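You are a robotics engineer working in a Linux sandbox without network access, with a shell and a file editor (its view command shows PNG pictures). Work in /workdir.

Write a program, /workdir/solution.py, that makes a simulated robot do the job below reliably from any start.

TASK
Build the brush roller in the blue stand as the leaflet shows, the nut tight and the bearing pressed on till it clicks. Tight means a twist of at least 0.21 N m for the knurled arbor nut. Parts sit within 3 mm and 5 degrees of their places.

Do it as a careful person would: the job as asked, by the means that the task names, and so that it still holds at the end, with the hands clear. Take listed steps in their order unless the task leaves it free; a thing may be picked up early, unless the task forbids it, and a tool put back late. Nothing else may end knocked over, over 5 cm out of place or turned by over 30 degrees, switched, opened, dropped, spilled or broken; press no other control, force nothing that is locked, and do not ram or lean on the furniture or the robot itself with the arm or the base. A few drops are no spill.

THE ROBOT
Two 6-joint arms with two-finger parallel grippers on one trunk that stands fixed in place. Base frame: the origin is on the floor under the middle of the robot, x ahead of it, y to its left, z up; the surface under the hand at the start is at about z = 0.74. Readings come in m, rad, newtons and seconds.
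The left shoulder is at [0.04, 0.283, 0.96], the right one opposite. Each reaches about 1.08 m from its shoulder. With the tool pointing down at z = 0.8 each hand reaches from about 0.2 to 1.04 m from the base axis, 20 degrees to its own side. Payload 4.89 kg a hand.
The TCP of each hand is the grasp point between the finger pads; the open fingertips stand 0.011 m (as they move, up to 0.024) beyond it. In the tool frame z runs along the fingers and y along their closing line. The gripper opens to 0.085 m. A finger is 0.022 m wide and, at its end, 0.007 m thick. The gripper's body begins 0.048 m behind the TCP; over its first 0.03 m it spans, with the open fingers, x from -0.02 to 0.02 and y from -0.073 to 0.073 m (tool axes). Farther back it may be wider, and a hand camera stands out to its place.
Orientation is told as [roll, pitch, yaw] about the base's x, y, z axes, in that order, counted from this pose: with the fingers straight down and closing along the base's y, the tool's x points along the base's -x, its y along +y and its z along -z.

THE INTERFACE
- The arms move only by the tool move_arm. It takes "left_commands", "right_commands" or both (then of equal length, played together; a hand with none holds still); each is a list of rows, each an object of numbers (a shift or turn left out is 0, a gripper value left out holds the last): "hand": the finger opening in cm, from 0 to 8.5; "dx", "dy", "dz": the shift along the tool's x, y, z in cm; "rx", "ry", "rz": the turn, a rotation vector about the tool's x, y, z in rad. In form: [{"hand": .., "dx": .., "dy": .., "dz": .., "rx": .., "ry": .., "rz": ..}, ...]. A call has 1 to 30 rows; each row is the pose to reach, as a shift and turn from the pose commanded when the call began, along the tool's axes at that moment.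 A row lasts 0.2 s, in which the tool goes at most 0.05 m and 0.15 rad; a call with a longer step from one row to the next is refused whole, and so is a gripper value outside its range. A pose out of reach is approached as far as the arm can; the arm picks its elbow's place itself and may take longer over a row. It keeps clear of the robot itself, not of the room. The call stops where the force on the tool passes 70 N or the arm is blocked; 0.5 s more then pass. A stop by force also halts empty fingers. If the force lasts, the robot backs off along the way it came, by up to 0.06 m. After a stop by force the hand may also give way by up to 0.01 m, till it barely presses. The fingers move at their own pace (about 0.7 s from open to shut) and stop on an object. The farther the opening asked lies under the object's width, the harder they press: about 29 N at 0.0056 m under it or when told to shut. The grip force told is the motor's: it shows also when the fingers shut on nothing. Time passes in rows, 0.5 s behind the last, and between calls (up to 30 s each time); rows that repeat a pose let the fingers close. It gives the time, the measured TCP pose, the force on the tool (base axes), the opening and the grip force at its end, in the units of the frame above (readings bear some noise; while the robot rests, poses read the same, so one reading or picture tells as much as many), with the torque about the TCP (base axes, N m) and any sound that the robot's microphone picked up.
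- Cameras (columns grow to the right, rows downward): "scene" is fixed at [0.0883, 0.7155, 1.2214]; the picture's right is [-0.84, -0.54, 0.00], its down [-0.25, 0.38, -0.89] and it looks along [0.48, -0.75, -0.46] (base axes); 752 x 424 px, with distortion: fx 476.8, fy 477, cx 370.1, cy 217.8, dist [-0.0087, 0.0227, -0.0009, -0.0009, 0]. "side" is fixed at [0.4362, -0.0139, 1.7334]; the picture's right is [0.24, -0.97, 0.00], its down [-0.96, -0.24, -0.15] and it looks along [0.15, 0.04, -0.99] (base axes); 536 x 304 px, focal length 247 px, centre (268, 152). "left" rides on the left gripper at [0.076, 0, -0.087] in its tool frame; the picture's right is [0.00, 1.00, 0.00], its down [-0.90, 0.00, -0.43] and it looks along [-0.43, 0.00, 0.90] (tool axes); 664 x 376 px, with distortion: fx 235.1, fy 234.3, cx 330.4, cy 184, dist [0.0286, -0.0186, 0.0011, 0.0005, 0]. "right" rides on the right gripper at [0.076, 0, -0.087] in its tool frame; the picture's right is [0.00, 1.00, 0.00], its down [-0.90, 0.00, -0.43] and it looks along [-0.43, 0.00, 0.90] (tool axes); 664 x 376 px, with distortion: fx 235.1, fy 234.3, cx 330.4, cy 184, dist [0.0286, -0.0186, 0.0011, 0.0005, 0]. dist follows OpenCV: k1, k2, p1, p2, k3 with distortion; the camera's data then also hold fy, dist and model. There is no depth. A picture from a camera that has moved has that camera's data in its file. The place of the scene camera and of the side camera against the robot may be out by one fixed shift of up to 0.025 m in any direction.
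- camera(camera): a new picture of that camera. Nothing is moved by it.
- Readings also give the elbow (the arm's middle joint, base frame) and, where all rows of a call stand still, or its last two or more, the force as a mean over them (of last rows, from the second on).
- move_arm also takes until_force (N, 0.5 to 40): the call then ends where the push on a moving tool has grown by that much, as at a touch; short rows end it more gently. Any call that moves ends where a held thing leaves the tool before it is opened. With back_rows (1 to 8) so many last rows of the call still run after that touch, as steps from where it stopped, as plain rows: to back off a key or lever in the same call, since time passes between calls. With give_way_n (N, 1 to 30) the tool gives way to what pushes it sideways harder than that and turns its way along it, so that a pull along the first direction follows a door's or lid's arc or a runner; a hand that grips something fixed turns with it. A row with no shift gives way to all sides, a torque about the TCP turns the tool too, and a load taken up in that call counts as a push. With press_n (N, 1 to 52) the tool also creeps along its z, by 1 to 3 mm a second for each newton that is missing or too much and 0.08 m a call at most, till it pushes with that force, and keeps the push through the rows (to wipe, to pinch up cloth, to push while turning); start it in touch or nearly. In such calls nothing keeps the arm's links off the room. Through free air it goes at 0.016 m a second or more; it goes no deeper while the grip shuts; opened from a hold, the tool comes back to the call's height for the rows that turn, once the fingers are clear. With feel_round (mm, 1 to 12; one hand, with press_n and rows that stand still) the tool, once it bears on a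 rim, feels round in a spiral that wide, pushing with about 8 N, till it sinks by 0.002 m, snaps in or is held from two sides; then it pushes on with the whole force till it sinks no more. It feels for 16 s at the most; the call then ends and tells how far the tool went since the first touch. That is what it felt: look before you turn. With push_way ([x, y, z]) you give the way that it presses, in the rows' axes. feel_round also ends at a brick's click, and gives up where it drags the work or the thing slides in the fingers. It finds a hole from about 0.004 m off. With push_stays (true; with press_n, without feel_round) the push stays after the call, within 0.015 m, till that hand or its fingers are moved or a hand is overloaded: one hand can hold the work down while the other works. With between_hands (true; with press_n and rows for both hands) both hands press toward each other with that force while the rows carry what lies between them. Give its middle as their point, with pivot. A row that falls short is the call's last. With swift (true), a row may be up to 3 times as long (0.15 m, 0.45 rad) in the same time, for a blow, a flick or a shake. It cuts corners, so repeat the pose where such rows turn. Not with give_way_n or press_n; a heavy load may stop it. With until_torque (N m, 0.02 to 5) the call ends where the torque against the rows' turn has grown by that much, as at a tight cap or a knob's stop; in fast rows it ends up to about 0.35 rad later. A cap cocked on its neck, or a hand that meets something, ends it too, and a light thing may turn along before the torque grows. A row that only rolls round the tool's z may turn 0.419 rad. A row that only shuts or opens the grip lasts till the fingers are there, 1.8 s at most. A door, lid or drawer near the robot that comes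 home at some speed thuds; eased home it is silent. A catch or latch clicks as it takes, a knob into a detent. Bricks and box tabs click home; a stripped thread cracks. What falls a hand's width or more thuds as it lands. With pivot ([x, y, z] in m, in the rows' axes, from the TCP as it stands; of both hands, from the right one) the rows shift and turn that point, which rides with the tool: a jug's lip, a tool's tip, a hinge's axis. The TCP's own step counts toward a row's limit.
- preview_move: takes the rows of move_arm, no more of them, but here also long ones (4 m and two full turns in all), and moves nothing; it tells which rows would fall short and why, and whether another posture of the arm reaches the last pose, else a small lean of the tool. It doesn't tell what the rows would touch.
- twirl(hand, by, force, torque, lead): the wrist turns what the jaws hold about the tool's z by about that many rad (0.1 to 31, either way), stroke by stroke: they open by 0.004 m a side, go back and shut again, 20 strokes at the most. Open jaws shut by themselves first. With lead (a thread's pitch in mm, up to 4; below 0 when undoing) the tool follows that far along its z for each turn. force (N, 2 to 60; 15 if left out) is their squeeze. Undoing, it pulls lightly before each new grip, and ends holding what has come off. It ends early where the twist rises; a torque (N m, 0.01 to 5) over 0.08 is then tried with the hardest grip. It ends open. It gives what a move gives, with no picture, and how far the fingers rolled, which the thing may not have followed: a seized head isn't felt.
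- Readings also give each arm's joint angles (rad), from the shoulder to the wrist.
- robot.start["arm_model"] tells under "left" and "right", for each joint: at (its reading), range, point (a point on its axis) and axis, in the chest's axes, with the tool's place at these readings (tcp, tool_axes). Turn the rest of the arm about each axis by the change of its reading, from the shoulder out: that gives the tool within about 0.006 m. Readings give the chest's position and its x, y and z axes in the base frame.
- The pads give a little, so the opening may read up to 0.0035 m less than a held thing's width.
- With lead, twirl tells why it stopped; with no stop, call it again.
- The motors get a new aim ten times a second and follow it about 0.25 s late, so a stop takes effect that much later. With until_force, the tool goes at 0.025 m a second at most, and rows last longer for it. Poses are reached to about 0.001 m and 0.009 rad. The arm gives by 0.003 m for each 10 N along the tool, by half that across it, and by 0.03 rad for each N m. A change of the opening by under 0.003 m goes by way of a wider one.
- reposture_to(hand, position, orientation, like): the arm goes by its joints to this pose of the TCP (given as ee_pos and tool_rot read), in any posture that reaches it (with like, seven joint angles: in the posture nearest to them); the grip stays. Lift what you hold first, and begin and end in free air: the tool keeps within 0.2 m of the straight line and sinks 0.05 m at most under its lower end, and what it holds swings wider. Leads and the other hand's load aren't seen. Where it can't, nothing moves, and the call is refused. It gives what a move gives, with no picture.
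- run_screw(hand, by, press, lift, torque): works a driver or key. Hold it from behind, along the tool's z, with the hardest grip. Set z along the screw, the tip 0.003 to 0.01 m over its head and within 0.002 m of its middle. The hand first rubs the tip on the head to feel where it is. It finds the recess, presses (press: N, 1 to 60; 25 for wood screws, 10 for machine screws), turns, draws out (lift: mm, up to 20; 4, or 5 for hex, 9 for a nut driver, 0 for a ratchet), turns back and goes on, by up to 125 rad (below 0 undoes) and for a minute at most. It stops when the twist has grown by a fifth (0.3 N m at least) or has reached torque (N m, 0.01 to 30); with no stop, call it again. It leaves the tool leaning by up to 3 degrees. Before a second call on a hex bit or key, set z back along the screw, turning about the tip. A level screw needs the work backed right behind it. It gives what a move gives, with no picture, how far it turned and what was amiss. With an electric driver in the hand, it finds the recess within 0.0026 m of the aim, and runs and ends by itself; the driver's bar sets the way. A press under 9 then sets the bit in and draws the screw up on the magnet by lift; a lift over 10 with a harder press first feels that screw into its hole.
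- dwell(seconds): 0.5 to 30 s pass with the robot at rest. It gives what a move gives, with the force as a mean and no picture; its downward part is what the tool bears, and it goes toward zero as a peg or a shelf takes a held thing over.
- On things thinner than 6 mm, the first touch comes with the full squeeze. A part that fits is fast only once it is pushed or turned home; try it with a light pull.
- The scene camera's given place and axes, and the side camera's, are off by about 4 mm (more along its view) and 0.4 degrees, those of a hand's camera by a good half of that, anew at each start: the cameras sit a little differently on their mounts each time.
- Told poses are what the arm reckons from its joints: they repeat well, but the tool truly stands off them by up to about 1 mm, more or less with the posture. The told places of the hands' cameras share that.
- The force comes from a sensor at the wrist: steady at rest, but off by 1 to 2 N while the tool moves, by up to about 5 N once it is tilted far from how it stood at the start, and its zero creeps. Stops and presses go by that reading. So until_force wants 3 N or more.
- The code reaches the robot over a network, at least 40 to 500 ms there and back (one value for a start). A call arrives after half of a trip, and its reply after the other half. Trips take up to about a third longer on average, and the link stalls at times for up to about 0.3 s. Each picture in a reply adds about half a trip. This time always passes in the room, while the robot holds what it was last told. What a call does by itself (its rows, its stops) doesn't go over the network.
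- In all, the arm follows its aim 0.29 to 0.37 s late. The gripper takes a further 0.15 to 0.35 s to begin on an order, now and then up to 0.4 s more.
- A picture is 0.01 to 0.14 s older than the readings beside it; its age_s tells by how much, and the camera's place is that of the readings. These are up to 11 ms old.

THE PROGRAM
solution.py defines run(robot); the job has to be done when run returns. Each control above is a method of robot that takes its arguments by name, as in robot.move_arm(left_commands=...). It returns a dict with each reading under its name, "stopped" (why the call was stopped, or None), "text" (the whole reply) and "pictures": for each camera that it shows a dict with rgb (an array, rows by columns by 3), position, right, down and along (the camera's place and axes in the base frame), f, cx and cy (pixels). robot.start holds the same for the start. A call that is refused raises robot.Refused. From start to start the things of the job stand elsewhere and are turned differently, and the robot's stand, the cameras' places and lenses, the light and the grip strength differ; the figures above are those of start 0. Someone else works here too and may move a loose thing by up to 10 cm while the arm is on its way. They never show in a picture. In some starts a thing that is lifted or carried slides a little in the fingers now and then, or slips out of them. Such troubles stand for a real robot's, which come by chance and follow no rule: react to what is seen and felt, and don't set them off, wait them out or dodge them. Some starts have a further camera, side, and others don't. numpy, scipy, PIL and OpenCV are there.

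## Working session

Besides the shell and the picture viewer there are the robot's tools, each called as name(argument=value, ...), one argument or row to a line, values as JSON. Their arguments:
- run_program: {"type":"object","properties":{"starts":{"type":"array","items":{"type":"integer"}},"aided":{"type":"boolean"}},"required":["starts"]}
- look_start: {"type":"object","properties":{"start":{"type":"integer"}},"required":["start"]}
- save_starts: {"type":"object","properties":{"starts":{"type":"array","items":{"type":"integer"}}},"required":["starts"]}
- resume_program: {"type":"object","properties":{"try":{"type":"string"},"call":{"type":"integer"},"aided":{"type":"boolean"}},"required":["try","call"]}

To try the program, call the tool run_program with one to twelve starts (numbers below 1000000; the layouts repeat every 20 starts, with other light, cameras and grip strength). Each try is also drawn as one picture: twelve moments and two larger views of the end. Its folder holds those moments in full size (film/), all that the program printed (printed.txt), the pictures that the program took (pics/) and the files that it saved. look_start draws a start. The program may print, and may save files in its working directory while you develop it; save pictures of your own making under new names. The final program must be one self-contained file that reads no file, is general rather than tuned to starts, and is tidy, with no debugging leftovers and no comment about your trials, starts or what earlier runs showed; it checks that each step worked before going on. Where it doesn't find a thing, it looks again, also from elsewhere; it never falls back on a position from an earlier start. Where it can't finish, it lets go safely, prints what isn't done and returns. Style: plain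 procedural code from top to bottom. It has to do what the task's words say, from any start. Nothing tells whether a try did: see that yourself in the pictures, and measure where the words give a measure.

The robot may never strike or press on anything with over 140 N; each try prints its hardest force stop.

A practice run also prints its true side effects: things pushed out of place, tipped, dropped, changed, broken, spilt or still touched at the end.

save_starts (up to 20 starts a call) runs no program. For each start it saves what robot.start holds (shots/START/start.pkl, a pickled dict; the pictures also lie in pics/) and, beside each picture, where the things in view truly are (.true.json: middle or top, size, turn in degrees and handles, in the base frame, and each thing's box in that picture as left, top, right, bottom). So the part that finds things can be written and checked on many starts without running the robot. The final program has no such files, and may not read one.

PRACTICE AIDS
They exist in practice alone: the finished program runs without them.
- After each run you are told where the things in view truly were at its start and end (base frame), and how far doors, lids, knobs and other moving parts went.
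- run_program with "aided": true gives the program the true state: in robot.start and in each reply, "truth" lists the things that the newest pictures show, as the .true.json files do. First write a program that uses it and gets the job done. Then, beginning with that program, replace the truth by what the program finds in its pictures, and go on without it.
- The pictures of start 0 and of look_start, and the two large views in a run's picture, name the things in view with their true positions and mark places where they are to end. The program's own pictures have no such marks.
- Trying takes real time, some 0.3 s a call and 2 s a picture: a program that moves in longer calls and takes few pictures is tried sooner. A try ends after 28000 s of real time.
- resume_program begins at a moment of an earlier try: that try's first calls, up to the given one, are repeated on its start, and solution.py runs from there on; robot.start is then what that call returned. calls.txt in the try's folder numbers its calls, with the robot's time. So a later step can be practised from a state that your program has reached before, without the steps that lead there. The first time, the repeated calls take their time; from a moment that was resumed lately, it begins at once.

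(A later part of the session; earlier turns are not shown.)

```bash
    """Whether what shows at this place is of the stand, the holder or the roller."""
    stand, frame = job['stand']
    sight = np.linspace(place, view['eye'], 60)
    behind_roller = (np.hypot(*(sight - stand)[:, :2].T) < 0.03) & (sight[:, 2] < (job['stack'] or 0) + 0.005)
    return (np.abs(frame.T @ (place - stand))[:2] < PLATE[:2]).all() or apart(place, job['holder']) < 0.038 or behind_roller.any()


def take_in(job, view):
    """Brings the list of loose parts and the map of bare table up to date, and returns the parts in the view."""
    tint, seen = overhead(view, 0.0)
    job['bare'] |= is_wood(tint) & seen
    found = [part for part in find_parts(view) if not on_fixture(job, view, part['place'])]
    job['parts'] = found + [old for old in job['parts'] if all(apart(old['place'], new['place']) > 0.025 for new in found)]
    return found


def survey(job, lookouts):
    views = []
    for x, y, z, tilt in lookouts:
        arm = arm_for(job, (x, y))
        travel(arm, (x, y), z, 0.085, -tilt)
        views.append(dict(look(arm), arm=arm))
    return views


def confirm_arbor(job, place):
    """Looks from straight above whether the arbor stands about here, and returns its place or None."""
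    arm = arm_for(job, place)
    travel(arm, place, opening=0.085)
    view = look(arm)
    place, _, sharpness = fit(view, 'arbor', place, LEVEL, (0.016, 0.016, 0), rounds=2)
    return place if sharpness > 2.8 else None


def calibrate(job, arm):
    """Looks at the stand from high and low and from two sides, to learn how this hand's camera sits."""
    park(next(other for other in job['arms'] if other is not arm))
    stand, frame = job['stand']
    low, views = at_height(stand, TABLE + BLOCK[2] + 0.04), []
    for wish in (0.0, -2.6 * arm['side']):
        travel(arm, stand, opening=0.085) if not views else rise(arm)
        yaw, gap = clear_yaw(job, arm, low, 0.085, wish)
        turn_to(arm, yaw)
        move(arm, at_height(stand, TRAVEL), turned(yaw=yaw) @ DOWN)
        views.append(look(arm))
        if gap > 0.005:
            move(arm, low, step=0.035)
            views.append(look(arm))
    arm['mount'], job['stand'], miss = fit_mount(views, stand, frame)
    if miss > 0.6:
        raise RuntimeError('the stand does not show clearly')
    arm['stand'] = job['stand'][0]


def get_bearings(job):
    """Finds the stand and the arbor, calibrates the cameras and lists the loose parts."""
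    views = []
    for lookouts in LOOKOUTS:
        views += survey(job, lookouts)
        job['stand'] = find_stand(views)
        places = [place for place in find_holders(views) if job['stand'] and apart(place, job['stand'][0]) > 0.07]
        job['holder'] = next((place for place in (confirm_arbor(job, place) for place in places) if place is not None), None)
        if job['holder'] is not None:
            break
    else:
        raise RuntimeError('the stand and the arbor were not found')
    job['bare'] = share_of_views(views, 0.0, is_wood) > 0
    for arm in sorted(job['arms'], key=lambda arm: arm['side'] * job['holder'][1]):
        calibrate(job, arm)
    for view in views:
        take_in(job, remount(view, view['arm']['mount']))


# ---------------------------------------------------------------- the arbor

def in_hand(arm, place, frame):
    """A pose in the tool's axes."""
    tool_place, tool_frame = measured_pose(arm)
    return tool_frame.T @ (place - tool_place), tool_frame.T @ frame


def from_hand(arm, held):
    tool_place, tool_frame = measured_pose(arm)
    return tool_place + tool_frame @ held[0], tool_frame @ held[1]


def bring(arm, held, place, yaw=0.0, **how):
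    """Moves the held thing, upright, to the place."""
    frame = turned(yaw=yaw) @ held[1].T
    return move(arm, place - frame @ held[0], frame, **how)


def grip_arbor(job, arm):
    """Grips the arbor in its holder and lifts it out. Returns how it sits in the hand, or None."""
    place = confirm_arbor(job, job['holder'])
    if place is None:
        return None
    move(arm, arm['place'], opening=0.045, hold=0)
    move(arm, at_height(place, TRAVEL - 0.02))
    move(arm, place + GRIP * UP, step=0.005, until_force=6)
    place, _, sharpness = fit(look(arm), 'arbor', place, LEVEL, (0.005, 0.005, 0))
    if sharpness < 2.8:
        return None
    move(arm, place + GRIP * UP)
    set_fingers(arm, 0.0)
    if not holds(arm, 0.016):
        set_fingers(arm, 0.045)
        return None
    job['holder'] = place
    held = in_hand(arm, place, LEVEL)
    arm['load'] = dict(held=held, home=place, width=0.016)
    move(arm, arm['place'] + 0.07 * UP, step=0.012)
    return held


def sink_arbor(arm, held, socket):
    """Sets the foot on the socket and turns it under a light push till the square drops in."""
    rim = TABLE + BLOCK[2]
    bring(arm, held, at_height(socket, rim + 0.005), step=0.02)
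    bring(arm, held, at_height(socket, rim - 0.008), step=0.002, until_force=4)
    for yaw in np.arange(0, -1.8, -0.065):
        foot = from_hand(arm, held)[0]
        if foot[2] < rim - 0.005 or not holds(arm, 0.016):
            break
        bring(arm, held, at_height(socket, foot[2]), yaw, hold=3, press_n=6)
    if from_hand(arm, held)[0][2] < rim - 0.005:
        move(arm, arm['place'], hold=14, press_n=8)
    return from_hand(arm, held)[0][2] < FOOT + 0.012


def arbor_top(arm, view):
    """Where the top of the arbor is in the stand, as this view has it."""
    place, _, sharpness = fit(view, 'tip', at_height(arm['stand'], FOOT), LEVEL, (0.003, 0.003, 0), step=0.0005)
    return place + ARBOR * UP, sharpness


def set_arbor(job):
    arm = arm_for(job, job['holder'])
    for _ in range(4):
        held = grip_arbor(job, arm)
        for _ in range(3):
            if held is None or not holds(arm, 0.016):
                break
            move(arm, at_height(arm['place'], TABLE + BLOCK[2] + 0.025 + held[0][2]), step=0.012)
            move(arm, at_height(arm['stand'] + [0.06, 0, 0], arm['place'][2]), DOWN, step=0.025, hold=2)
            if not holds(arm, 0.016):
                break
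            view = look(arm)
            socket = fit(view, 'stand', arm['stand'], job['stand'][1], (0.002, 0.002, 0))[0]
            held = in_hand(arm, *fit(view, 'arbor', *from_hand(arm, held), (0.004, 0.001, 0.005), (0, 0.03, 0))[:2])
            arm['load']['held'] = held
            if sink_arbor(arm, held, socket):
                set_fingers(arm, 0.05)
                arm['load'], job['stack'] = None, FOOT + COLLAR
                travel(arm, arm['stand'])
                view = look(arm)
                place, _, sharpness = fit(view, 'arbor', at_height(arm['stand'], FOOT), LEVEL, (0, 0, 0.035))
                if sharpness > 2.5 and abs(place[2] - FOOT) < 0.004:
                    return
                raise RuntimeError('the arbor does not sit right in the stand')
        put_back(arm)
    raise RuntimeError('the arbor did not go into the stand')


# ---------------------------------------------------------------- the rings

def grip_part(job, arm, part):
    """Goes down on a part, looking again on the way, and lifts it. Returns whether it is in the hand."""
    kind, place = part['kind'], part['place']
    width = 2 * PARTS[kind]['radius']
    opening, grip_height = width + 0.014, TABLE + 0.002 + finger_reach(width)
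    yaw, gap = clear_yaw(job, arm, at_height(place, grip_height), opening)
    if gap < -0.004 or apart(within_reach(arm, at_height(place, grip_height)), place) > 0.012:
        return False
    turn_to(arm, yaw)
    frame = turned(yaw=yaw) @ DOWN
    for z, how in ((grip_height + 0.045, dict(step=0.035)), (grip_height, dict(step=0.005, until_force=7))):
        stopped = move(arm, at_height(place, z), frame, opening, **how)
        view, before = look(arm), place
        place, _, sharpness = fit(view, kind, place, LEVEL, (0.009, 0.009, 0))
        if stopped or apart(place, before) > 0.005 or unlikeness(view, kind, place, sharpness) > 9:
            return False
    if apart(place, arm['place']) > 0.001:
        move(arm, at_height(place, grip_height), frame)
    set_fingers(arm, 0.0)
    if not holds(arm, width):
        set_fingers(arm, opening)
        return False
    held_place, _ = in_hand(arm, place, LEVEL)
    arm['load'] = dict(held=(held_place * [1, 0, 1], DOWN), home=place, width=width)
    rise(arm)
    return True


def fetch(job, kind):
    """Finds a loose part of this kind and returns the arm that has lifted it."""
    rounds = iter(LOOKOUTS)
    for _ in range(12):
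        known = [part for part in job['parts'] if part['kind'] == kind]
        if not known:
            for view in survey(job, next(rounds, ())):
                take_in(job, view)
            continue
        part = min(known, key=lambda part: part['miss'] + 10 * apart(part['place'], job['stand'][0]))
        arm = arm_for(job, part['place'])
        travel(arm, part['place'] + [0.015, 0, 0], opening=0.085)
        job['parts'] = [other for other in job['parts'] if other is not part]
        here = [new for new in take_in(job, look(arm)) if new['kind'] == kind and apart(new['place'], part['place']) < 0.02]
        if here:
            job['parts'] = [other for other in job['parts'] if other is not here[0]]
            move(arm, within_reach(arm, at_height(here[0]['place'], TRAVEL)), hold=0)
            if grip_part(job, arm, here[0]):
                return arm
            job['parts'].append(here[0])
    raise RuntimeError(f'the {kind} could not be picked up')


def put_back(arm):
    """Sets what the hand still holds down where it came from, and opens."""
    load, arm['load'] = arm['load'], None
    if load and holds(arm, load['width']):
        travel(arm, load['home'])
        bring(arm, load['held'], load['home'] + 0.04 * UP, step=0.03)
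        bring(arm, load['held'], load['home'], step=0.004, until_force=5)
    set_fingers(arm, min(load['width'] + 0.014, 0.085) if load else 0.085)
    rise(arm)


def line_up(arm, kind):
    """Measures the held ring and the arbor's top in one picture and brings the ring just over it. Returns the top."""
    travel(arm, arm['stand'] + [0.045, 0, 0], TRAVEL + 0.005)
    if not holds(arm, arm['load']['width']):
        return None
    view = look(arm)
    top, _ = arbor_top(arm, view)
    place, frame = from_hand(arm, arm['load']['held'])
    steady, _, sharpness = fit(view, kind, place, frame, (0.001, 0.001, 0), step=0.0005)
    loose, tilted, best = fit(view, kind, place, frame, (0.008, 0.001, 0.008), (0, 0.36, 0))
    slid = best > 1.06 * sharpness or np.linalg.norm(steady - place) > 0.0012
    arm['load']['held'] = in_hand(arm, *((loose, tilted) if slid else (steady, frame)))
    bring(arm, arm['load']['held'], top + (PARTS[kind]['height'] + 0.005) * UP, step=0.02)
    return top


def lower_onto(arm, kind, top, seat):
    """Lowers the ring down the arbor to its seat, or as far as the palm allows. Returns whether it got there."""
    held, height = arm['load']['held'], PARTS[kind]['height']
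    goal = max(seat + height - 0.001, top[2] - PALM - held[0][2])
    for _ in range(3):
        bring(arm, held, at_height(top, goal), step=0.002, until_force=4)
        if not holds(arm, arm['load']['width']):
            return False
        if from_hand(arm, held)[0][2] < goal + 0.0035:
            return True
        move(arm, arm['place'], hold=3, press_n=8, feel_round=4)
        top = from_hand(arm, held)[0]
    return False


def ring_seat(arm, kind):
    """Backs off and looks at what height the topmost ring of this kind sits on the arbor; None if there is none."""
    travel(arm, arm['stand'] - [0.03, 0, 0], opening=0.085)
    view, height = look(arm), PARTS[kind]['height']
    middle = at_height(arm['stand'], FOOT + (COLLAR + ARBOR) / 2)
    place, _, sharpness = fit(view, kind, middle, LEVEL, (0, 0, (ARBOR - COLLAR) / 2))
    return place[2] - height


def put_on_ring(job, kind):
    for _ in range(5):
        arm = fetch(job, kind)
        for _ in range(3):
            top = line_up(arm, kind)
            if top is None:
                break
            if lower_onto(arm, kind, top, job['stack']):
                set_fingers(arm, arm['load']['width'] + 0.012)
                arm['load'] = None
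                ring_seat(arm, kind)
                job['stack'] += PARTS[kind]['height']
                return
        put_back(arm)
    raise RuntimeError(f'the {kind} did not go on')


# ---------------------------------------------------------------- the nut and the bearing

def twist(arm):
    """The torque about the upright, as a mean of three readings."""
    readings = [reading(arm, 'ft_torque')[2]]
    for _ in range(2):
        arm['reply'] = arm['robot'].dwell(seconds=0.5)
        readings.append(reading(arm, 'ft_torque')[2])
    return np.mean(readings)


def regrip_nut(arm, top, z, wrist_goal):
    """Lets go of the nut, turns the wrist back, centres the hand on the arbor and grips again."""
    set_fingers(arm, 0.045)
    roll(arm, wrist(arm) - wrist_goal)
    move(arm, at_height(top, z), turned(yaw=yaw_of(arm['frame'])) @ DOWN, hold=0)
    idle = reading(arm, 'ft_torque')[2]
    set_fingers(arm, 0.0)
    if not holds(arm, 2 * PARTS['nut']['radius']):
        raise RuntimeError('the nut is not where it should be on the arbor')
    return idle


def screw_nut(job, arm, top):
    """Runs the nut down stroke by stroke, then tightens it in small steps. Returns the highest twist."""
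    above_seat = 0.0025 + finger_reach(2 * PARTS['nut']['radius'])
    z, lowest = FOOT + THREAD + above_seat, job['stack'] + above_seat
    idle = []
    for _ in range(14):
        idle.append(regrip_nut(arm, top, z, 2.4))
        sink = min(LEAD * 4.8 / (2 * np.pi), z - lowest)
        z -= sink
        if roll(arm, 4.8, sink, until_torque=0.1):
            break
    highest = 0.0
    for _ in range(3):
        idle.append(regrip_nut(arm, top, lowest, 1.0))
        for _ in range(16):
            roll(arm, 0.06, hold=2)
            if reading(arm, 'ft_torque')[2] - np.mean(idle) > TIGHT:
                highest = max(highest, twist(arm) - np.mean(idle))
            if highest > 1.55 * TIGHT:
                return highest
    return highest


def put_on_nut(job):
    for _ in range(5):
        arm = fetch(job, 'nut')
        for _ in range(3):
            top = line_up(arm, 'nut')
            if top is None:
                break
            if lower_onto(arm, 'nut', top, FOOT + THREAD):
                arm['load'] = None
                highest = screw_nut(job, arm, top)
                set_fingers(arm, 0.048)
                ring_seat(arm, 'nut')
                if highest < 1.15 * TIGHT:
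                    raise RuntimeError('the nut did not get tight')
                job['stack'] += PARTS['nut']['height']
                return
        put_back(arm)
    raise RuntimeError('the nut did not go on')


def clicked(arm):
    return any(line.startswith('heard') and ('snap' in line or 'click' in line) for line in arm['reply']['text'].split('\n'))


def put_on_bearing(job):
    for _ in range(5):
        arm = fetch(job, 'bearing')
        for _ in range(3):
            top = line_up(arm, 'bearing')
            if top is None:
                break
            seat = FOOT + SHOULDER + PARTS['bearing']['height']
            bring(arm, arm['load']['held'], at_height(top, seat - 0.003), step=0.002, until_force=6)
            if clicked(arm):
                set_fingers(arm, 0.046)
                arm['load'] = None
                ring_seat(arm, 'bearing')
                return
        put_back(arm)
    raise RuntimeError('the bearing did not click on')


def run(robot):
    arms = [dict(robot=robot, name=name, side=side, reply=robot.start, mount=np.zeros(6), load=None, parked=False)
            for name, side in (('left', 1), ('right', -1))]
    for arm in arms:
        arm['place'], arm['frame'] = measured_pose(arm)
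    job = dict(arms=arms, parts=[], stack=None)
    to_do = ['arbor', *ORDER]
    try:
        get_bearings(job)
        while to_do:
            if to_do[0] == 'arbor':
                set_arbor(job)
            elif to_do[0] == 'nut':
                put_on_nut(job)
            elif to_do[0] == 'bearing':
                put_on_bearing(job)
            else:
                put_on_ring(job, to_do[0])
            to_do.pop(0)
        print('The brush roller is built.')
    except (RuntimeError, robot.Refused) as trouble:
        print(f'Stopped: {trouble}. Not done: {", ".join(to_do)}.')
    for arm in arms:
        if not arm['parked']:
            put_back(arm)
            park(arm)
E
cat > dev/debug.py <<'E'


# ================= DEBUG WRAPPER =================
import functools as _ft, time as _time, pickle as _pk
np.set_printoptions(precision=1, suppress=True, linewidth=220)
_log = open('log.txt', 'w', buffering=1)
_D = dict(depth=0, t=0, pic=0, truth=None, quiet=0)
def _p(*a): print('%6.1f' % _D['t'], '  ' * _D['depth'], *a, file=_log)
def _f(x):
    if isinstance(x, np.ndarray):
        if x.shape == (3, 3): return 'R' + str(np.degrees(Rotation.from_matrix(x).as_euler('xyz')))
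        return str(x * 1000) if x.size < 10 else '<arr>'
    if isinstance(x, dict): return x.get('name') or (x['kind'] + _f(x['place']) + '%.1f' % x['miss'] if 'kind' in x else '.')
    if isinstance(x, (list, tuple)): return '(' + ' '.join(_f(y) for y in x) + ')'
    if isinstance(x, (float, np.floating)): return '%.4g' % x
    return str(x)
def _wrap(name, enter=True, quiet=False):
    if name not in globals(): return
    fn = globals()[name]
    @_ft.wraps(fn)
    def w(*a, **k):
        if _D['quiet']: return fn(*a, **k)
        if enter: _p(name, _f([x for x in a if not isinstance(x, dict) or 'name' in x or 'kind' in x]))
        _D['depth'] += 1; _D['quiet'] += quiet
        try: r = fn(*a, **k)
        finally: _D['depth'] -= 1; _D['quiet'] -= quiet
        if not enter: _p(name, _f([x for x in a if not isinstance(x, dict)][:2]), '->', _f(r))
        elif r is not None: _p(name, '->', _f(r))
        return r
    globals()[name] = w
for _n in 'get_bearings calibrate confirm_arbor set_arbor grip_arbor sink_arbor fetch grip_part put_back line_up lower_onto ring_seat put_on_ring put_on_nut put_on_bearing screw_nut survey'.split() + MORE: _wrap(_n)
for _n in 'fit fit_mount find_stand find_holders take_in clear_yaw unlikeness twist'.split() + MOREQ: _wrap(_n, False, True)
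class _Spy:
    def __init__(s, robot): s.r = robot; s.start = robot.start; s.Refused = robot.Refused; s.n = 0
    def __getattr__(s, name):
        def call(**k):
            s.n += 1
            r = getattr(s.r, name)(**k)
            if name == 'camera':
                _p('#%d PIC' % s.n, k['camera'])
                T = r.get('truth')
                if T:
                    old = _D['truth'] or []
                    for t in T:
                        key = (t['name'], tuple(t['centre']), t['tilt'])
                        if key not in old and t['name'] != 'leaflet': _p('     TRUTH', t['name'], t['centre'], 'yaw', t['yaw'], 'tilt', t['tilt'], t['foot_top_z']); old.append(key)
                    _D['truth'] = old
            elif 'time' in r:
                _D['t'] = r['time']
                h = 'left' if 'left_commands' in k else 'right' if 'right_commands' in k else k.get('hand', _D.get('h', 'left')); _D['h'] = h
                extra = [l for l in r['text'].split('\n') if l.strip() and not l.startswith(('left', 'right', 'chest', 'time', 'truth'))]
                _p('#%d' % s.n, name[:5], h[0], np.array(r[h + '_ee_pos']) * 1000, np.degrees(r[h + '_tool_rot']), 'F', np.array(r[h + '_contact_force']), 'Tz', r[h + '_ft_torque'][2], 'w %.1f' % (r[h + '_gripper_width'] * 1000), r[h + '_gripper_force'], {a: b for a, b in k.items() if 'commands' not in a} or '', ' | '.join(e[:230] for e in extra))
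            return r
        return call
_run = run
def run(robot):
    _run(_Spy(robot))
    print('sim time', _D['t'])
E
cat > dev/mk.sh <<'E'
#!/bin/bash
cd /workdir
if [ "$1" = clean ]; then cp dev/main.py solution.py; else (cat dev/main.py; echo "MORE=open"; ) >/dev/null; (cat dev/main.py; echo; cat dev/more.py; cat dev/debug.py) > solution.py; fi
python3 -m py_compile solution.py && rm -rf __pycache__ && wc -l solution.py
E
echo "MORE = []; MOREQ = []" > dev/more.py; chmod +x dev/mk.sh; dev/mk.sh
cat > dev/t_find2.py <<'E'
import sys,time; sys.path.insert(0,'dev')
from main import *
import main
from data import *
np.set_printoptions(precision=1,suppress=True,linewidth=200)
groups={}
for name,p,T in high_views():
    if 'start' in name and 'sv_' not in name: continue
    if 'start' not in name and int(name.replace('left','').replace('right',''))>19: continue
    groups.setdefault(name.split('/')[0].replace('left','').replace('right',''),([],T))[0].append(make_view(p,np.zeros(6)))
for g,(V,T) in groups.items():
    t=time.time(); a=T[0][1]; s=find_stand(V); t1=time.time(); A=find_holders(V)
    print(g,'stand',None if s is None else ((s[0]-a+[.07,.16,0])[:2]*1000),'arbor',[(x-a)[:2]*1000 for x in A],round(t1-t,1),round(time.time()-t1,1))
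for s in (9,13,22,32,39,7):
    d=f'runs/012_start{s}/'; a=things(s)[0][1]; st=np.r_[a[:2]-[.07,.16],.74]
    for h in ('left','right'):
        V=[make_view(pickle.load(open(d+f'cal_{h}_{i}.pkl','rb'))['pic'],np.zeros(6)) for i in range(4)]
        t=time.time(); m,(p,R),miss=fit_mount(V,st+[.003,-.003,0],LEVEL); print(s,h,m*1000,(p-st)*1000,round(miss,2),round(time.time()-t,1))
    v=make_view(pickle.load(open(d+'arb_0.pkl','rb'))['pic'],np.zeros(6)); p,_,sh=fit(v,'arbor',at_height(a,.748)+[.008,.008,0],LEVEL,(.016,.016,0),rounds=2); print('   arbor',(p-a)[:2]*1000,sh, [round(fit(v,'arbor',at_height(c,.748),LEVEL,(.016,.016,0),rounds=2)[2],1) for k,c in things(s)[1:]])
E
python3 dev/t_find2.py | sed 's/np.float[0-9]*//g; s/array//g'
```

```text
952 solution.py
0 stand [-3.7 -0.3] arbor [([-6., -2.]), ([-212., -294.]), ([-240., -824.])] 1.1 0.4
1 stand [ 0.3 -3. ] arbor [([-2.,  0.]), ([  78., -132.]), ([-150., -822.])] 1.2 0.4
2 stand [-0.3  2.7] arbor [([-2.,  2.]), ([  16., -456.]), ([ -56., -824.])] 1.2 0.4
3 stand [ 1.7 -1. ] arbor [([-4., -6.]), ([ -22., -428.]), ([ -80., -828.])] 1.3 0.4
4 stand [1.7 3. ] arbor [([-116., -826.]), ([-244., -826.]), ([-218., -826.])] 1.1 0.4
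5 stand None arbor [([-370., -818.]), ([-252., -820.]), ([-178., -822.])] 0.4 0.5
6 stand [ 1.3 -0.3] arbor [([-2., -2.]), ([-190., -832.]), ([ -52., -834.])] 1.3 0.4
7 stand [0.7 0. ] arbor [([-2.,  0.]), ([ -28., -830.]), ([-162., -830.])] 1.2 0.4
8 stand [-2. -1.] arbor [([-6., -4.]), ([-190., -246.]), ([-150., -828.])] 1.2 0.4
9 stand [-0.7 -0.3] arbor [([ 2., -4.]), ([-176., -476.]), ([10., 20.])] 1.1 0.4
10 stand [-2.7  1.3] arbor [([ -60., -830.]), ([-132., -830.]), ([-280., -828.])] 1.1 0.4
11 stand [-1.7  1.3] arbor [([-4.,  0.]), ([-258., -196.]), ([-150., -822.])] 1.2 0.5
12 stand [ 5.  -0.7] arbor [([-4., -2.]), ([ -24., -426.]), ([ -36., -186.])] 1.3 0.4
13 stand [0.  2.3] arbor [([-118., -830.]), ([-278., -830.]), ([-252., -830.])] 1.2 0.4
14 stand [0. 3.] arbor [([-150., -826.]), ([-234., -826.]), ([ -90., -826.])] 1.1 0.4
15 stand [2. 2.] arbor [([0., 4.]), ([-194., -176.]), ([ -90., -824.])] 1.2 0.4
16 stand [1.3 5. ] arbor [([-2.,  4.]), ([-166., -258.]), ([ -72., -822.])] 1.1 0.4
17 stand [-3.  1.] arbor [([-8.,  0.]), ([ -96., -370.]), ([  14., -828.])] 1.1 0.4
18 stand [-1.   0.3] arbor [([-2., -2.]), ([ -94., -832.]), ([-184., -832.])] 1.2 0.4
19 stand [-1.7 -0.3] arbor [([-4., -2.]), ([ -76., -830.]), ([   4., -830.])] 1.1 0.4
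start7 stand [0.7 0. ] arbor [([-2., -2.]), ([-360., -828.]), ([-206., -828.])] 1.4 0.6
start9 stand [-2.7 -1.7] arbor [([-2.,  2.]), ([-176., -476.]), ([  44., -822.])] 1.3 0.6
start13 stand [-2.3  1. ] arbor [([-2.,  0.]), ([ 120., -316.]), ([-362., -828.])] 1.3 0.7
start22 stand [1. 0.] arbor [([ 2., -6.]), ([  16., -464.]), ([-152., -828.])] 1.5 0.7
start32 stand [-1.3  1. ] arbor [([0., 2.]), ([ -28., -424.])] 1.4 0.8
start39 stand [ 3.7 -3. ] arbor [([0., 0.]), ([  84., -374.]), ([ 198., -274.])] 1.4 0.7
9 left [-0.4  0.2  3.3  3.4  0.4  0.1] [0.7 0.2 0. ] 0.15 0.3
9 right [-0.9 -1.7 -3.  -2.1  1.6  0.7] [ 0.3 -0.1  0. ] 0.16 0.3
   arbor [-3.   0.7] 3.3280840081916336 [(1.9), (0.0), (2.8), (0.0), (2.1), (1.0), (2.4), (0.4), (1.5)]
13 left [-2.3 -0.6  4.5  1.3  1.2 -0.2] [-0.1  0.5  0. ] 0.18 0.3
13 right [ 0.7 -1.7  0.1  0.1  0.2  0.4] [ 0.1 -0.1  0. ] 0.16 0.3
   arbor [-1.3  3.7] 3.4679961088267985 [(0.0), (1.6), (0.6), (1.1), (1.4), (0.0), (2.1), (2.5), (0.9)]
22 left [-1.4  0.4 -0.6 -5.7 -2.5 -1.6] [-0.2 -0.1  0. ] 0.17 0.3
22 right [ 2.1 -1.8 -2.4  1.8  0.1  0.6] [ 0.5 -0.3  0. ] 0.15 0.3
   arbor [0.  0.3] 3.63027030159442 [(1.3), (0.0), (1.8), (1.1), (2.8), (0.0), (0.0), (0.8), (0.0)]
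32 left [ 0.7 -2.   1.6  1.5  2.4  1.3] [0.3 0.8 0. ] 0.17 0.3
32 right [ 1.3  0.5 -2.   3.6  3.2  2. ] [-0.6  0.7  0. ] 0.21 0.3
   arbor [-1.  1.] 3.201269769152662 [(0.5), (0.4), (2.5), (1.9), (1.9), (0.0), (1.9), (0.5), (0.0)]
39 left [ 2.  -1.3  3.  -1.6 -0.9  0.3] [0.2 0.4 0. ] 0.15 0.3
39 right [ 0.4 -2.1  3.2 -3.6  3.   1.6] [-0.3  0.7  0. ] 0.21 0.3
   arbor [ 3. -2.] 3.5225457333187977 [(0.0), (0.9), (2.1), (0.0), (1.6), (2.7), (0.4), (0.0), (0.8)]
7 left [ 0.9  1.2 -4.   0.6 -0.9 -0.2] [0.2 0.4 0. ] 0.2 0.3
7 right [-0.1  0.1  1.2  2.6 -0.2 -0.1] [ 0.7 -0.3  0. ] 0.18 0.3
   arbor [-1. -1.] 3.5691080799276165 [(1.5), (1.8), (1.8), (2.6), (1.7), (0.7), (2.5), (0.3), (0.0)]
```

run_program(
  starts=[6,7],
  aided=true,
)

```text
start 6: the program ran to its end; ended at 788 s after 441 calls; force stops 0; side effects: none; picture: runs/013_start6/film.png
truly, at the start (base frame, m): arbor middle [0.67, 0.26, 0.839], turned -78.0 degrees; arbor flange middle [0.503, -0.024, 0.745], turned -121.0 degrees; steel wheel brush middle [0.442, -0.322, 0.75], turned 100.0 degrees; spacer ring middle [0.696, 0.178, 0.745], turned -85.0 degrees; brass wheel brush middle [0.754, 0.095, 0.75], turned 126.0 degrees; spacer ring middle [0.744, 0.301, 0.745], turned 82.0 degrees; nylon wheel brush middle [0.509, -0.148, 0.75], turned -148.0 degrees; arbor flange middle [0.568, 0.398, 0.745], turned 88.0 degrees; knurled arbor nut middle [0.81, -0.315, 0.747], turned -94.0 degrees; ball bearing middle [0.691, -0.093, 0.745], turned 50.0 degrees; leaflet middle [0.931, 0.079, 0.873], turned -89.0 degrees
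truly, at the end (base frame, m): arbor middle [0.6, 0.1, 0.849], turned -93.0 degrees; arbor flange middle [0.6, 0.1, 0.803], turned -134.0 degrees; steel wheel brush middle [0.6, 0.1, 0.819], turned 88.0 degrees; spacer ring middle [0.6, 0.1, 0.835], turned -98.0 degrees; brass wheel brush middle [0.6, 0.1, 0.851], turned 99.0 degrees; spacer ring middle [0.6, 0.1, 0.867], turned 48.0 degrees; nylon wheel brush middle [0.6, 0.1, 0.882], turned 179.0 degrees; arbor flange middle [0.6, 0.1, 0.898], turned 50.0 degrees; knurled arbor nut middle [0.6, 0.1, 0.911], turned -146.0 degrees; ball bearing middle [0.691, -0.093, 0.745], turned 50.0 degrees
Stopped: the bearing could not be picked up. Not done: bearing.
sim time 787.5

start 7: the program ran to its end; ended at 636 s after 398 calls; force stops 0; side effects: none; picture: runs/013_start7/film.png
truly, at the start (base frame, m): arbor middle [0.72, 0.26, 0.839], turned -78.0 degrees; arbor flange middle [0.61, 0.384, 0.745], turned 100.0 degrees; steel wheel brush middle [0.728, 0.092, 0.75], turned 52.0 degrees; spacer ring middle [0.73, 0.434, 0.745], turned -63.0 degrees; brass wheel brush middle [0.822, 0.005, 0.75], turned 18.0 degrees; spacer ring middle [0.823, 0.292, 0.745], turned 35.0 degrees; nylon wheel brush middle [0.592, -0.069, 0.75], turned -70.0 degrees; arbor flange middle [0.826, 0.206, 0.745], turned 119.0 degrees; knurled arbor nut middle [0.69, -0.143, 0.747], turned 53.0 degrees; ball bearing middle [0.663, -0.285, 0.745], turned 27.0 degrees
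truly, at the end (base frame, m): arbor middle [0.65, 0.1, 0.849], turned -93.0 degrees; arbor flange middle [0.65, 0.1, 0.898], turned 85.0 degrees; steel wheel brush middle [0.65, 0.1, 0.819], turned -129.0 degrees; spacer ring middle [0.65, 0.1, 0.867], turned -80.0 degrees; brass wheel brush middle [0.65, 0.1, 0.851], turned 10.0 degrees; spacer ring middle [0.65, 0.1, 0.835], turned 31.0 degrees; nylon wheel brush middle [0.65, 0.1, 0.882], turned -83.0 degrees; arbor flange middle [0.65, 0.1, 0.803], turned 112.0 degrees; knurled arbor nut middle [0.65, 0.1, 0.911], turned 21.0 degrees; ball bearing middle [0.663, -0.285, 0.745], turned 27.0 degrees
Stopped: the bearing could not be picked up. Not done: bearing.
sim time 635.9
```

```bash
cd /workdir; head -150 runs/013_start6/log.txt | cut -c1-260
```

```text
   0.0  get_bearings ()
   0.0    survey (((0.5 -0.22 1.06 0) (0.74 -0.2 1.06 0.2) (0.5 0.28 1.06 0) (0.74 0.28 1.06 0.2)))
   2.3      #1 move_ l [ 450.2  449.4 1060.2] [-0.1 -0.1  0. ] F [ 0.6 -0.4 -0.1] Tz 0.0 w 85.1 0.1  
   4.4      #2 move_ r [ 500.1 -219.8 1059.6] [-0.2 -0.1  0.1] F [ 0.1 -0.7 -0.1] Tz -0.02 w 85.1 0.0  
   4.4      #3 PIC right
   4.4           TRUTH arbor [0.67, 0.26, 0.839] yaw -78.0 tilt 0 [0.748, 0.93]
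   4.4           TRUTH arbor flange [0.503, -0.024, 0.745] yaw -121.0 tilt 0 [0.74, 0.751]
   4.4           TRUTH steel wheel brush [0.442, -0.322, 0.75] yaw 100.0 tilt 0 [0.74, 0.761]
   4.4           TRUTH spacer ring [0.696, 0.178, 0.745] yaw -85.0 tilt 0 [0.74, 0.751]
   4.4           TRUTH brass wheel brush [0.754, 0.095, 0.75] yaw 126.0 tilt 0 [0.74, 0.761]
   4.4           TRUTH spacer ring [0.744, 0.301, 0.745] yaw 82.0 tilt 0 [0.74, 0.751]
   4.4           TRUTH nylon wheel brush [0.509, -0.148, 0.75] yaw -148.0 tilt 0 [0.74, 0.761]
   4.4           TRUTH arbor flange [0.568, 0.398, 0.745] yaw 88.0 tilt 0 [0.74, 0.751]
   4.4           TRUTH knurled arbor nut [0.81, -0.315, 0.747] yaw -94.0 tilt 0 [0.74, 0.754]
   4.4           TRUTH ball bearing [0.691, -0.093, 0.745] yaw 50.0 tilt 0 [0.74, 0.75]
   7.2      #4 move_ r [ 740.1 -200.3 1059.3] [  0.1 -11.4   0. ] F [ 0.  -0.6 -0.1] Tz 0.01 w 85.1 0.0  
   7.2      #5 PIC right
   7.2           TRUTH supply carton [1.025, -0.41, 0.79] yaw -94.0 tilt 0 [0.74, 0.84]
  10.6      #6 move_ r [ 449.8 -449.7 1059.8] [ 0.1 -0.2 -0.1] F [ 0.5 -0.1 -0.1] Tz -0.01 w 85.1 0.1  
  12.5      #7 move_ l [ 499.7  279.7 1060. ] [0. 0. 0.] F [ 0.1 -0.1  0. ] Tz 0.0 w 85.1 0.1  
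  12.5      #8 PIC left
  15.2      #9 move_ l [ 740.   279.8 1059.5] [  0.  -11.2   0.1] F [-1.1 -0.5  0.1] Tz 0.02 w 85.1 0.0  
  15.2      #10 PIC left
  15.2    survey -> (. . . .)
  15.2    find_stand ((. . . .)) -> ([601.7  99.7 740. ] R[0. 0. 0.])
  15.2    find_holders ((. . . .)) -> ([668. 256. 748.] [856. 262. 748.] [ 442. -324.  748.])
  15.2    confirm_arbor ([668. 256. 748.])
  19.3      #11 move_ l [667.6 256.5 984.5] [ 0.2 -0.1  0.1] F [ 0.8 -0.2  0.6] Tz 0.0 w 85.1 0.1  
  19.3      #12 PIC left
  19.3      fit (arbor [668. 256. 748.]) -> ([670.7 260.  748. ] R[0. 0. 0.] 4.24)
  19.3    confirm_arbor -> [670.7 260.  748. ]
  19.3    calibrate (right)
  22.6      #13 move_ l [ 450.2  449.7 1059.2] [ 0.  -0.1  0. ] F [ 0.6 -0.8 -0.7] Tz 0.0 w 85.1 0.0  
  26.3      #14 move_ r [601.6  99.6 985. ] [-0.1 -0.2 -0.1] F [-0.1 -0.5 -0.1] Tz 0.0 w 85.1 0.2  
  26.3      clear_yaw ([601.7  99.7 830. ] 0.085) -> (-0.0126 0.08592)
  27.7      #15 move_ r [601.4  99.8 984.8] [ 0.  -0.2 -0.6] F [ 0.1 -0.1  0.3] Tz -0.01 w 85.1 0.1  
  27.7      #16 PIC right
  30.2      #17 move_ r [601.5  99.7 829.9] [ 0.  -0.2 -0.6] F [ 0.2  0.  -0.1] Tz 0.01 w 85.1 0.0  
  30.2      #18 PIC right
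  32.6      #19 move_ r [601.8  99.9 984.5] [-0.1  0.  -0.6] F [ 0.1  0.2 -0.4] Tz -0.01 w 85.1 0.2  
  32.6      clear_yaw ([601.7  99.7 830. ] 0.085) -> (2.586 0.08577)
  35.0      #20 move_ r [601.7  99.8 984.9] [  0.1   0.  148.2] F [ 0.2  0.1 -0.4] Tz 0.01 w 85.1 0.0  
  36.3      #21 move_ r [601.7  99.8 984.9] [  0.1   0.  148. ] F [ 0.1  0.  -0.3] Tz 0.0 w 85.1 0.1  
  36.3      #22 PIC right
  38.9      #23 move_ r [601.7  99.5 830. ] [  0.1   0.  148.1] F [0.4 0.1 0.4] Tz -0.01 w 85.1 0.1  
  38.9      #24 PIC right
  38.9      fit_mount ((. . . .) [601.7  99.7 740. ]) -> ([ 2.7  0.8 -1.1 -1.2  0.4  1.1] ([599.8 100.2 740. ] R[0.  0.  0.1]) 0.1807)
  38.9    calibrate (left)
  41.5      #25 move_ r [601.4  99.  985.2] [  0.1   0.  148. ] F [ 0.2 -0.1 -0.8] Tz -0.02 w 85.1 0.1  
  43.8      #26 move_ r [601.6  99.  985.3] [-0.1 -0.1  0. ] F [ 0.   0.2 -1.1] Tz 0.01 w 85.1 0.1  
  47.6      #27 move_ r [ 450.  -449.9 1058.7] [0.2 0.  0.2] F [ 0.4  0.2 -0.2] Tz 0.0 w 85.1 0.1  
  50.5      #28 move_ l [599.5 100.6 984.8] [0.1 0.1 0. ] F [-0.3  0.1  0.2] Tz 0.0 w 85.1 0.0  
  50.5      clear_yaw ([599.8 100.2 830. ] 0.085) -> (-0.019 0.08621)
  51.9      #29 move_ l [600.  100.7 984.6] [ 0.   0.1 -1. ] F [ 0.  -0.3 -0.2] Tz 0.0 w 85.1 0.0  
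  51.9      #30 PIC left
  54.5      #31 move_ l [600.  100.4 829.8] [ 0.   0.1 -0.9] F [0.2 0.  0.6] Tz 0.0 w 85.1 0.0  
  54.5      #32 PIC left
  56.8      #33 move_ l [599.5 100.3 985. ] [ 0.   0.  -0.9] F [ 0.1 -0.3 -0.5] Tz 0.0 w 85.1 0.1  
  56.8      clear_yaw ([599.8 100.2 830. ] 0.085) -> (-2.621 0.05728)
  59.2      #34 move_ l [599.6 100.2 984.8] [  -0.1    0.  -150.3] F [ 0.1 -0.3 -0.6] Tz 0.0 w 85.1 0.0  
  60.6      #35 move_ l [599.6 100.2 984.8] [  -0.1    0.  -150.2] F [-0.1 -0.1 -0.4] Tz 0.01 w 85.1 0.0  
  60.6      #36 PIC left
  63.1      #37 move_ l [600.3  99.8 830.6] [  -0.1    0.  -150.2] F [-0.2  0.2  0.4] Tz 0.01 w 85.1 0.1  
  63.1      #38 PIC left
  63.1      fit_mount ((. . . .) [599.8 100.2 740. ]) -> ([ 0.4 -0.6 -2.9 -0.3 -1.7 -0.7] ([600.  100.5 740. ] R[ 0.  0. -0.]) 0.1614)
  63.1    take_in () -> (flange[502.  -22.7 750.7]0.1 steel brush[ 441.7 -321.7  761. ]0.2 nylon brush[ 508.7 -147.7  761. ]1.4)
  63.1    take_in () -> (spacer[695.  178.7 750.7]0.2 brass brush[753.3  96.3 761. ]0.4 nut[ 808.3 -313.7  754. ]0.6 bearing[690. -93. 750.]2.9)
  63.1    take_in () -> (flange[502.7 -24.3 750.7]0.1 flange[568.  398.  750.7]0.8 nylon brush[ 508.7 -149.3  761. ]1.1)
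  63.1    take_in () -> (spacer[743.3 301.7 750.7]0.1 spacer[695.  178.3 750.7]0.2 brass brush[753.  95. 761.]0.4 bearing[690. -94. 750.]1.6)
  63.1  set_arbor ()
  63.1    grip_arbor (left)
  63.1      confirm_arbor ([670.7 260.  748. ])
  69.5        #39 move_ l [599.6 100.1 984.6] [   0.     0.  -150.2] F [-0.1 -0.4  0.2] Tz -0.01 w 85.1 0.1  
  71.8        #40 move_ l [599.5 100.  984.9] [0.1 0.  0.2] F [-0.2 -0.9 -0.3] Tz -0.01 w 85.1 0.0  
  73.8        #41 move_ l [671.3 259.9 985.3] [-0.1  0.   0. ] F [-0.3  0.1  0.1] Tz 0.0 w 85.1 0.0  
  73.8        #42 PIC left
  73.8        fit (arbor [670.7 260.  748. ]) -> ([669.7 260.3 748. ] R[0. 0. 0.] 3.924)
  73.8      confirm_arbor -> [669.7 260.3 748. ]
  76.0      #43 move_ l [671.5 260.1 985.2] [0. 0. 0.] F [-0.5  0.  -0.3] Tz -0.01 w 45.2 0.1  
  77.4      #44 move_ l [670.3 260.4 965.2] [0. 0. 0.] F [ 0.  -0.1  0.2] Tz 0.0 w 45.2 0.1  
  81.5      #45 move_ l [669.7 260.1 894.7] [0. 0. 0.] F [0.1 0.2 0.1] Tz 0.01 w 45.2 0.0 {'until_force': 6} 
  81.5      #46 PIC left
  81.5      fit (arbor [669.7 260.3 748. ]) -> ([670.8 260.4 748. ] R[0. 0. 0.] 4.866)
  83.3      #47 move_ l [670.7 260.7 895. ] [0. 0. 0.] F [-0.2  0.3 -0.1] Tz 0.01 w 45.2 0.0  
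  85.2      #48 move_ l [670.7 260.6 895. ] [0. 0. 0.] F [ 0.2 -0.1  0.1] Tz 0.0 w 15.7 32.3  
  87.5      #49 move_ l [670.7 260.5 964.7] [0. 0. 0.] F [ 0.3  0.3 -2.5] Tz -0.01 w 15.7 32.8  
  87.5    grip_arbor -> ([ -0.1  -0.2 147. ] R[180.   0. 180.])
  88.8    #50 move_ l [670.8 260.3 962.4] [0. 0. 0.] F [ 0.4 -0.4 -2.2] Tz 0.0 w 15.7 32.8  
  91.5    #51 move_ l [659.3 100.9 961.9] [0. 0. 0.] F [ 0.3  0.1 -2.3] Tz 0.0 w 15.7 32.4  
  91.5    #52 PIC left
  91.5         TRUTH arbor [0.658, 0.101, 0.906] yaw -78.0 tilt 0 [0.815, 0.997]
  91.5    fit (stand [600.  100.5 740. ]) -> ([599.7 100.7 740. ] R[ 0.  0. -0.] 5.173)
  91.5    fit (arbor [659.4 100.7 814.9]) -> ([656.7 101.4 815. ] R[0.  0.9 0. ] 5.254)
  91.5    sink_arbor (left ([  2.6   0.5 146.9] R[180.   -0.9 180. ]) [599.7 100.7 740. ])
  94.0      #53 move_ l [600.3 100.6 942.1] [-0.2 -0.7  0.1] F [ 0.5 -0.1 -2.3] Tz 0.0 w 15.7 32.7  
  96.1      #54 move_ l [599.3 100.2 934.8] [ 0.  -1.1  0.1] F [ 0.1 -0.3 -1.6] Tz -0.01 w 15.7 32.3 {'until_force': 4} stopped in row 7 (left hand): the force on the tool changed by as much as was asked; the commanded pose now lies on the row's line, as far a
  97.9      #55 move_ l [600.1 100.2 934.9] [ 0.  -1.  -0.5] F [-0.7  0.   3.9] Tz -0.03 w 15.7 32.8 {'press_n': 6} 
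  99.6      #56 move_ l [600.3 100.1 934.7] [ 0.1 -1.  -3.3] F [-0.7  0.4  4.4] Tz -0.03 w 15.7 32.7 {'press_n': 6} 
 101.3      #57 move_ l [599.8 100.5 934.4] [-0.2 -0.7 -7.8] F [ 0.2 -0.6  3. ] Tz -0.03 w 15.7 32.3 {'press_n': 6} 
 103.1      #58 move_ l [599.2 100.3 928.9] [  0.1  -1.  -11. ] F [ 0.3 -0.2 -2. ] Tz 0.0 w 15.7 32.4 {'press_n': 6} 
 107.0      #59 move_ l [600.3 100.  904.9] [  0.1  -1.  -11. ] F [-1.2  0.5  4.1] Tz 0.0 w 15.7 33.0 {'press_n': 8} 
 107.0    sink_arbor -> True
 109.5    #60 move_ l [600.2 100.  904.9] [  0.1  -1.1 -11. ] F [-0.5 -0.2  0.2] Tz 0.0 w 50.0 0.1  
 111.0    #61 move_ l [599.8 100.  982. ] [  0.1  -1.1 -11. ] F [ 0.2 -0.4 -0.3] Tz 0.0 w 50.0 0.0  
 112.1    #62 move_ l [600.   99.9 982. ] [ 0.2 -1.  -0.3] F [ 0.7 -0.5  0.1] Tz -0.01 w 50.0 0.1  
 113.4    #63 move_ l [599.4 100.6 983.4] [0.  0.1 0.1] F [ 0.4 -0.3 -0.1] Tz -0.01 w 50.0 0.1  
 113.4    #64 PIC left
 113.4         TRUTH arbor [0.6, 0.1, 0.849] yaw -89.0 tilt 0 [0.758, 0.94]
 113.4    fit (arbor [600.  100.5 758. ]) -> ([600.  100.5 758.1] R[0. 0. 0.] 3.921)
 113.4  put_on_ring (flange)
 113.4    fetch (flange)
 116.8      #65 move_ l [ 449.8  449.7 1058.3] [0.  0.  0.1] F [ 0.7 -0.8  0. ] Tz -0.01 w 50.0 0.0  
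 119.9      #66 move_ r [516.5 -23.8 984.6] [0.1 0.1 0.2] F [-0.2 -0.9  0. ] Tz -0.01 w 85.1 0.1  
 119.9      #67 PIC right
 119.9      take_in () -> (flange[502.  -23.  750.7]0.3 nylon brush[ 508.7 -148.   761. ]0.4 steel brush[ 441.3 -321.7  761. ]0.5)
 122.4      #68 move_ r [501.8 -22.9 985.5] [0.2 0.  0.2] F [ 0.5 -0.3 -0.6] Tz -0.01 w 85.1 0.0  
 122.4      grip_part (right flange[502.  -23.  750.7]0.3)
 122.4        clear_yaw ([502.  -23.  764.5] 0.056) -> (0.00304 0.04515)
 124.9        #69 move_ r [501.6 -22.6 809.6] [0.2 0.1 0.2] F [ 0.2 -0.2 -0.2] Tz 0.01 w 56.0 0.0  
 124.9        #70 PIC right
 124.9        fit (flange [502.  -23.  750.7]) -> ([502.4 -23.3 750.7] R[0. 0. 0.] 3.552)
 124.9        unlikeness (flange [502.4 -23.3 750.7]) -> 2.718
 128.5        #71 move_ r [502.3 -23.1 764.5] [0.2 0.1 0.2] F [ 0.  -0.2 -0.1] Tz 0.0 w 56.0 0.0 {'until_force': 7} 
 128.5        #72 PIC right
 128.5        fit (flange [502.4 -23.3 750.7]) -> ([502.2 -23.4 750.7] R[0. 0. 0.] 3.064)
 128.5        unlikeness (flange [502.2 -23.4 750.7]) -> 5.161
 131.4        #73 move_ r [502.2 -23.2 764.7] [0.1 0.1 0.2] F [ 0.  -0.1 -0.1] Tz 0.01 w 41.9 32.3  
 133.8        #74 move_ r [502.2 -22.8 985.2] [0.1 0.1 0.2] F [-0.1 -0.5 -1.8] Tz -0.01 w 41.9 32.4  
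 133.8      grip_part -> True
 133.8    fetch -> right
 133.8    line_up (right flange)
 135.9      #75 move_ r [644.6 100.4 989.1] [0.1 0.1 0.2] F [ 0.  -0.4 -1.3] Tz 0.01 w 41.9 32.7  
 135.9      #76 PIC right
 135.9           TRUTH arbor flange [0.645, 0.101, 0.97] yaw -121.0 tilt 0 [0.965, 0.976]
 135.9      fit (tip [599.8 100.2 758. ]) -> ([599.5 100.2 758. ] R[0. 0. 0.] 5.024)
 135.9      fit (flange [644.6 100.4 975.1]) -> ([645.8 100.2 975.1] R[0.1 0.1 0.2] 4.845)
 135.9      fit (flange [644.6 100.4 975.1]) -> ([644.4 100.3 977.7] R[0.1 1.2 0.2] 5.149)
 138.4      #77 move_ r [599.2 100.2 967.7] [-0.1 -1.1 -0.2] F [ 0.6 -0.2 -0.9] Tz -0.01 w 41.9 33.0  
 138.4    line_up -> [599.5 100.2 940. ]
 138.4    lower_onto (right flange [599.5 100.2 940. ] 0.798)
 143.1      #78 move_ r [599.7 100.4 930.8] [-0.1 -1.1 -0.2] F [-0.5  0.  -1. ] Tz 0.0 w 41.9 32.2 {'until_force': 4} 
 148.0      #79 move_ r [599.3 100.  893.9] [-0.1 -1.1 -0.2] F [ 0.  -0.3 -1.2] Tz 0.02 w 41.9 32.4 {'until_force': 4} 
 148.0    lower_onto -> True
 149.7    #80 move_ r [599.3 100.  893.9] [-0.1 -1.1 -0.2] F [0.  0.1 0.1] Tz 0.02 w 54.0 0.0  
 149.7    ring_seat (right flange)
 151.2      #81 move_ r [599.4 100.1 985.5] [-0.1 -1.2 -0.2] F [-0.1 -0.3 -0.7] Tz -0.01 w 54.4 0.1  
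 153.2      #82 move_ r [570.1 100.6 984.7] [ 0.1 -0.2 -0.1] F [ 0.1 -0.1 -0.6] Tz 0.02 w 85.1 0.1  
 153.2      #83 PIC right
 153.2           TRUTH arbor flange [0.6, 0.1, 0.803] yaw -122.0 tilt 0 [0.798, 0.809]
 153.2      fit (flange [599.8 100.2 869. ]) -> ([599.8 100.2 901.4] R[0. 0. 0.] 3.158)
```

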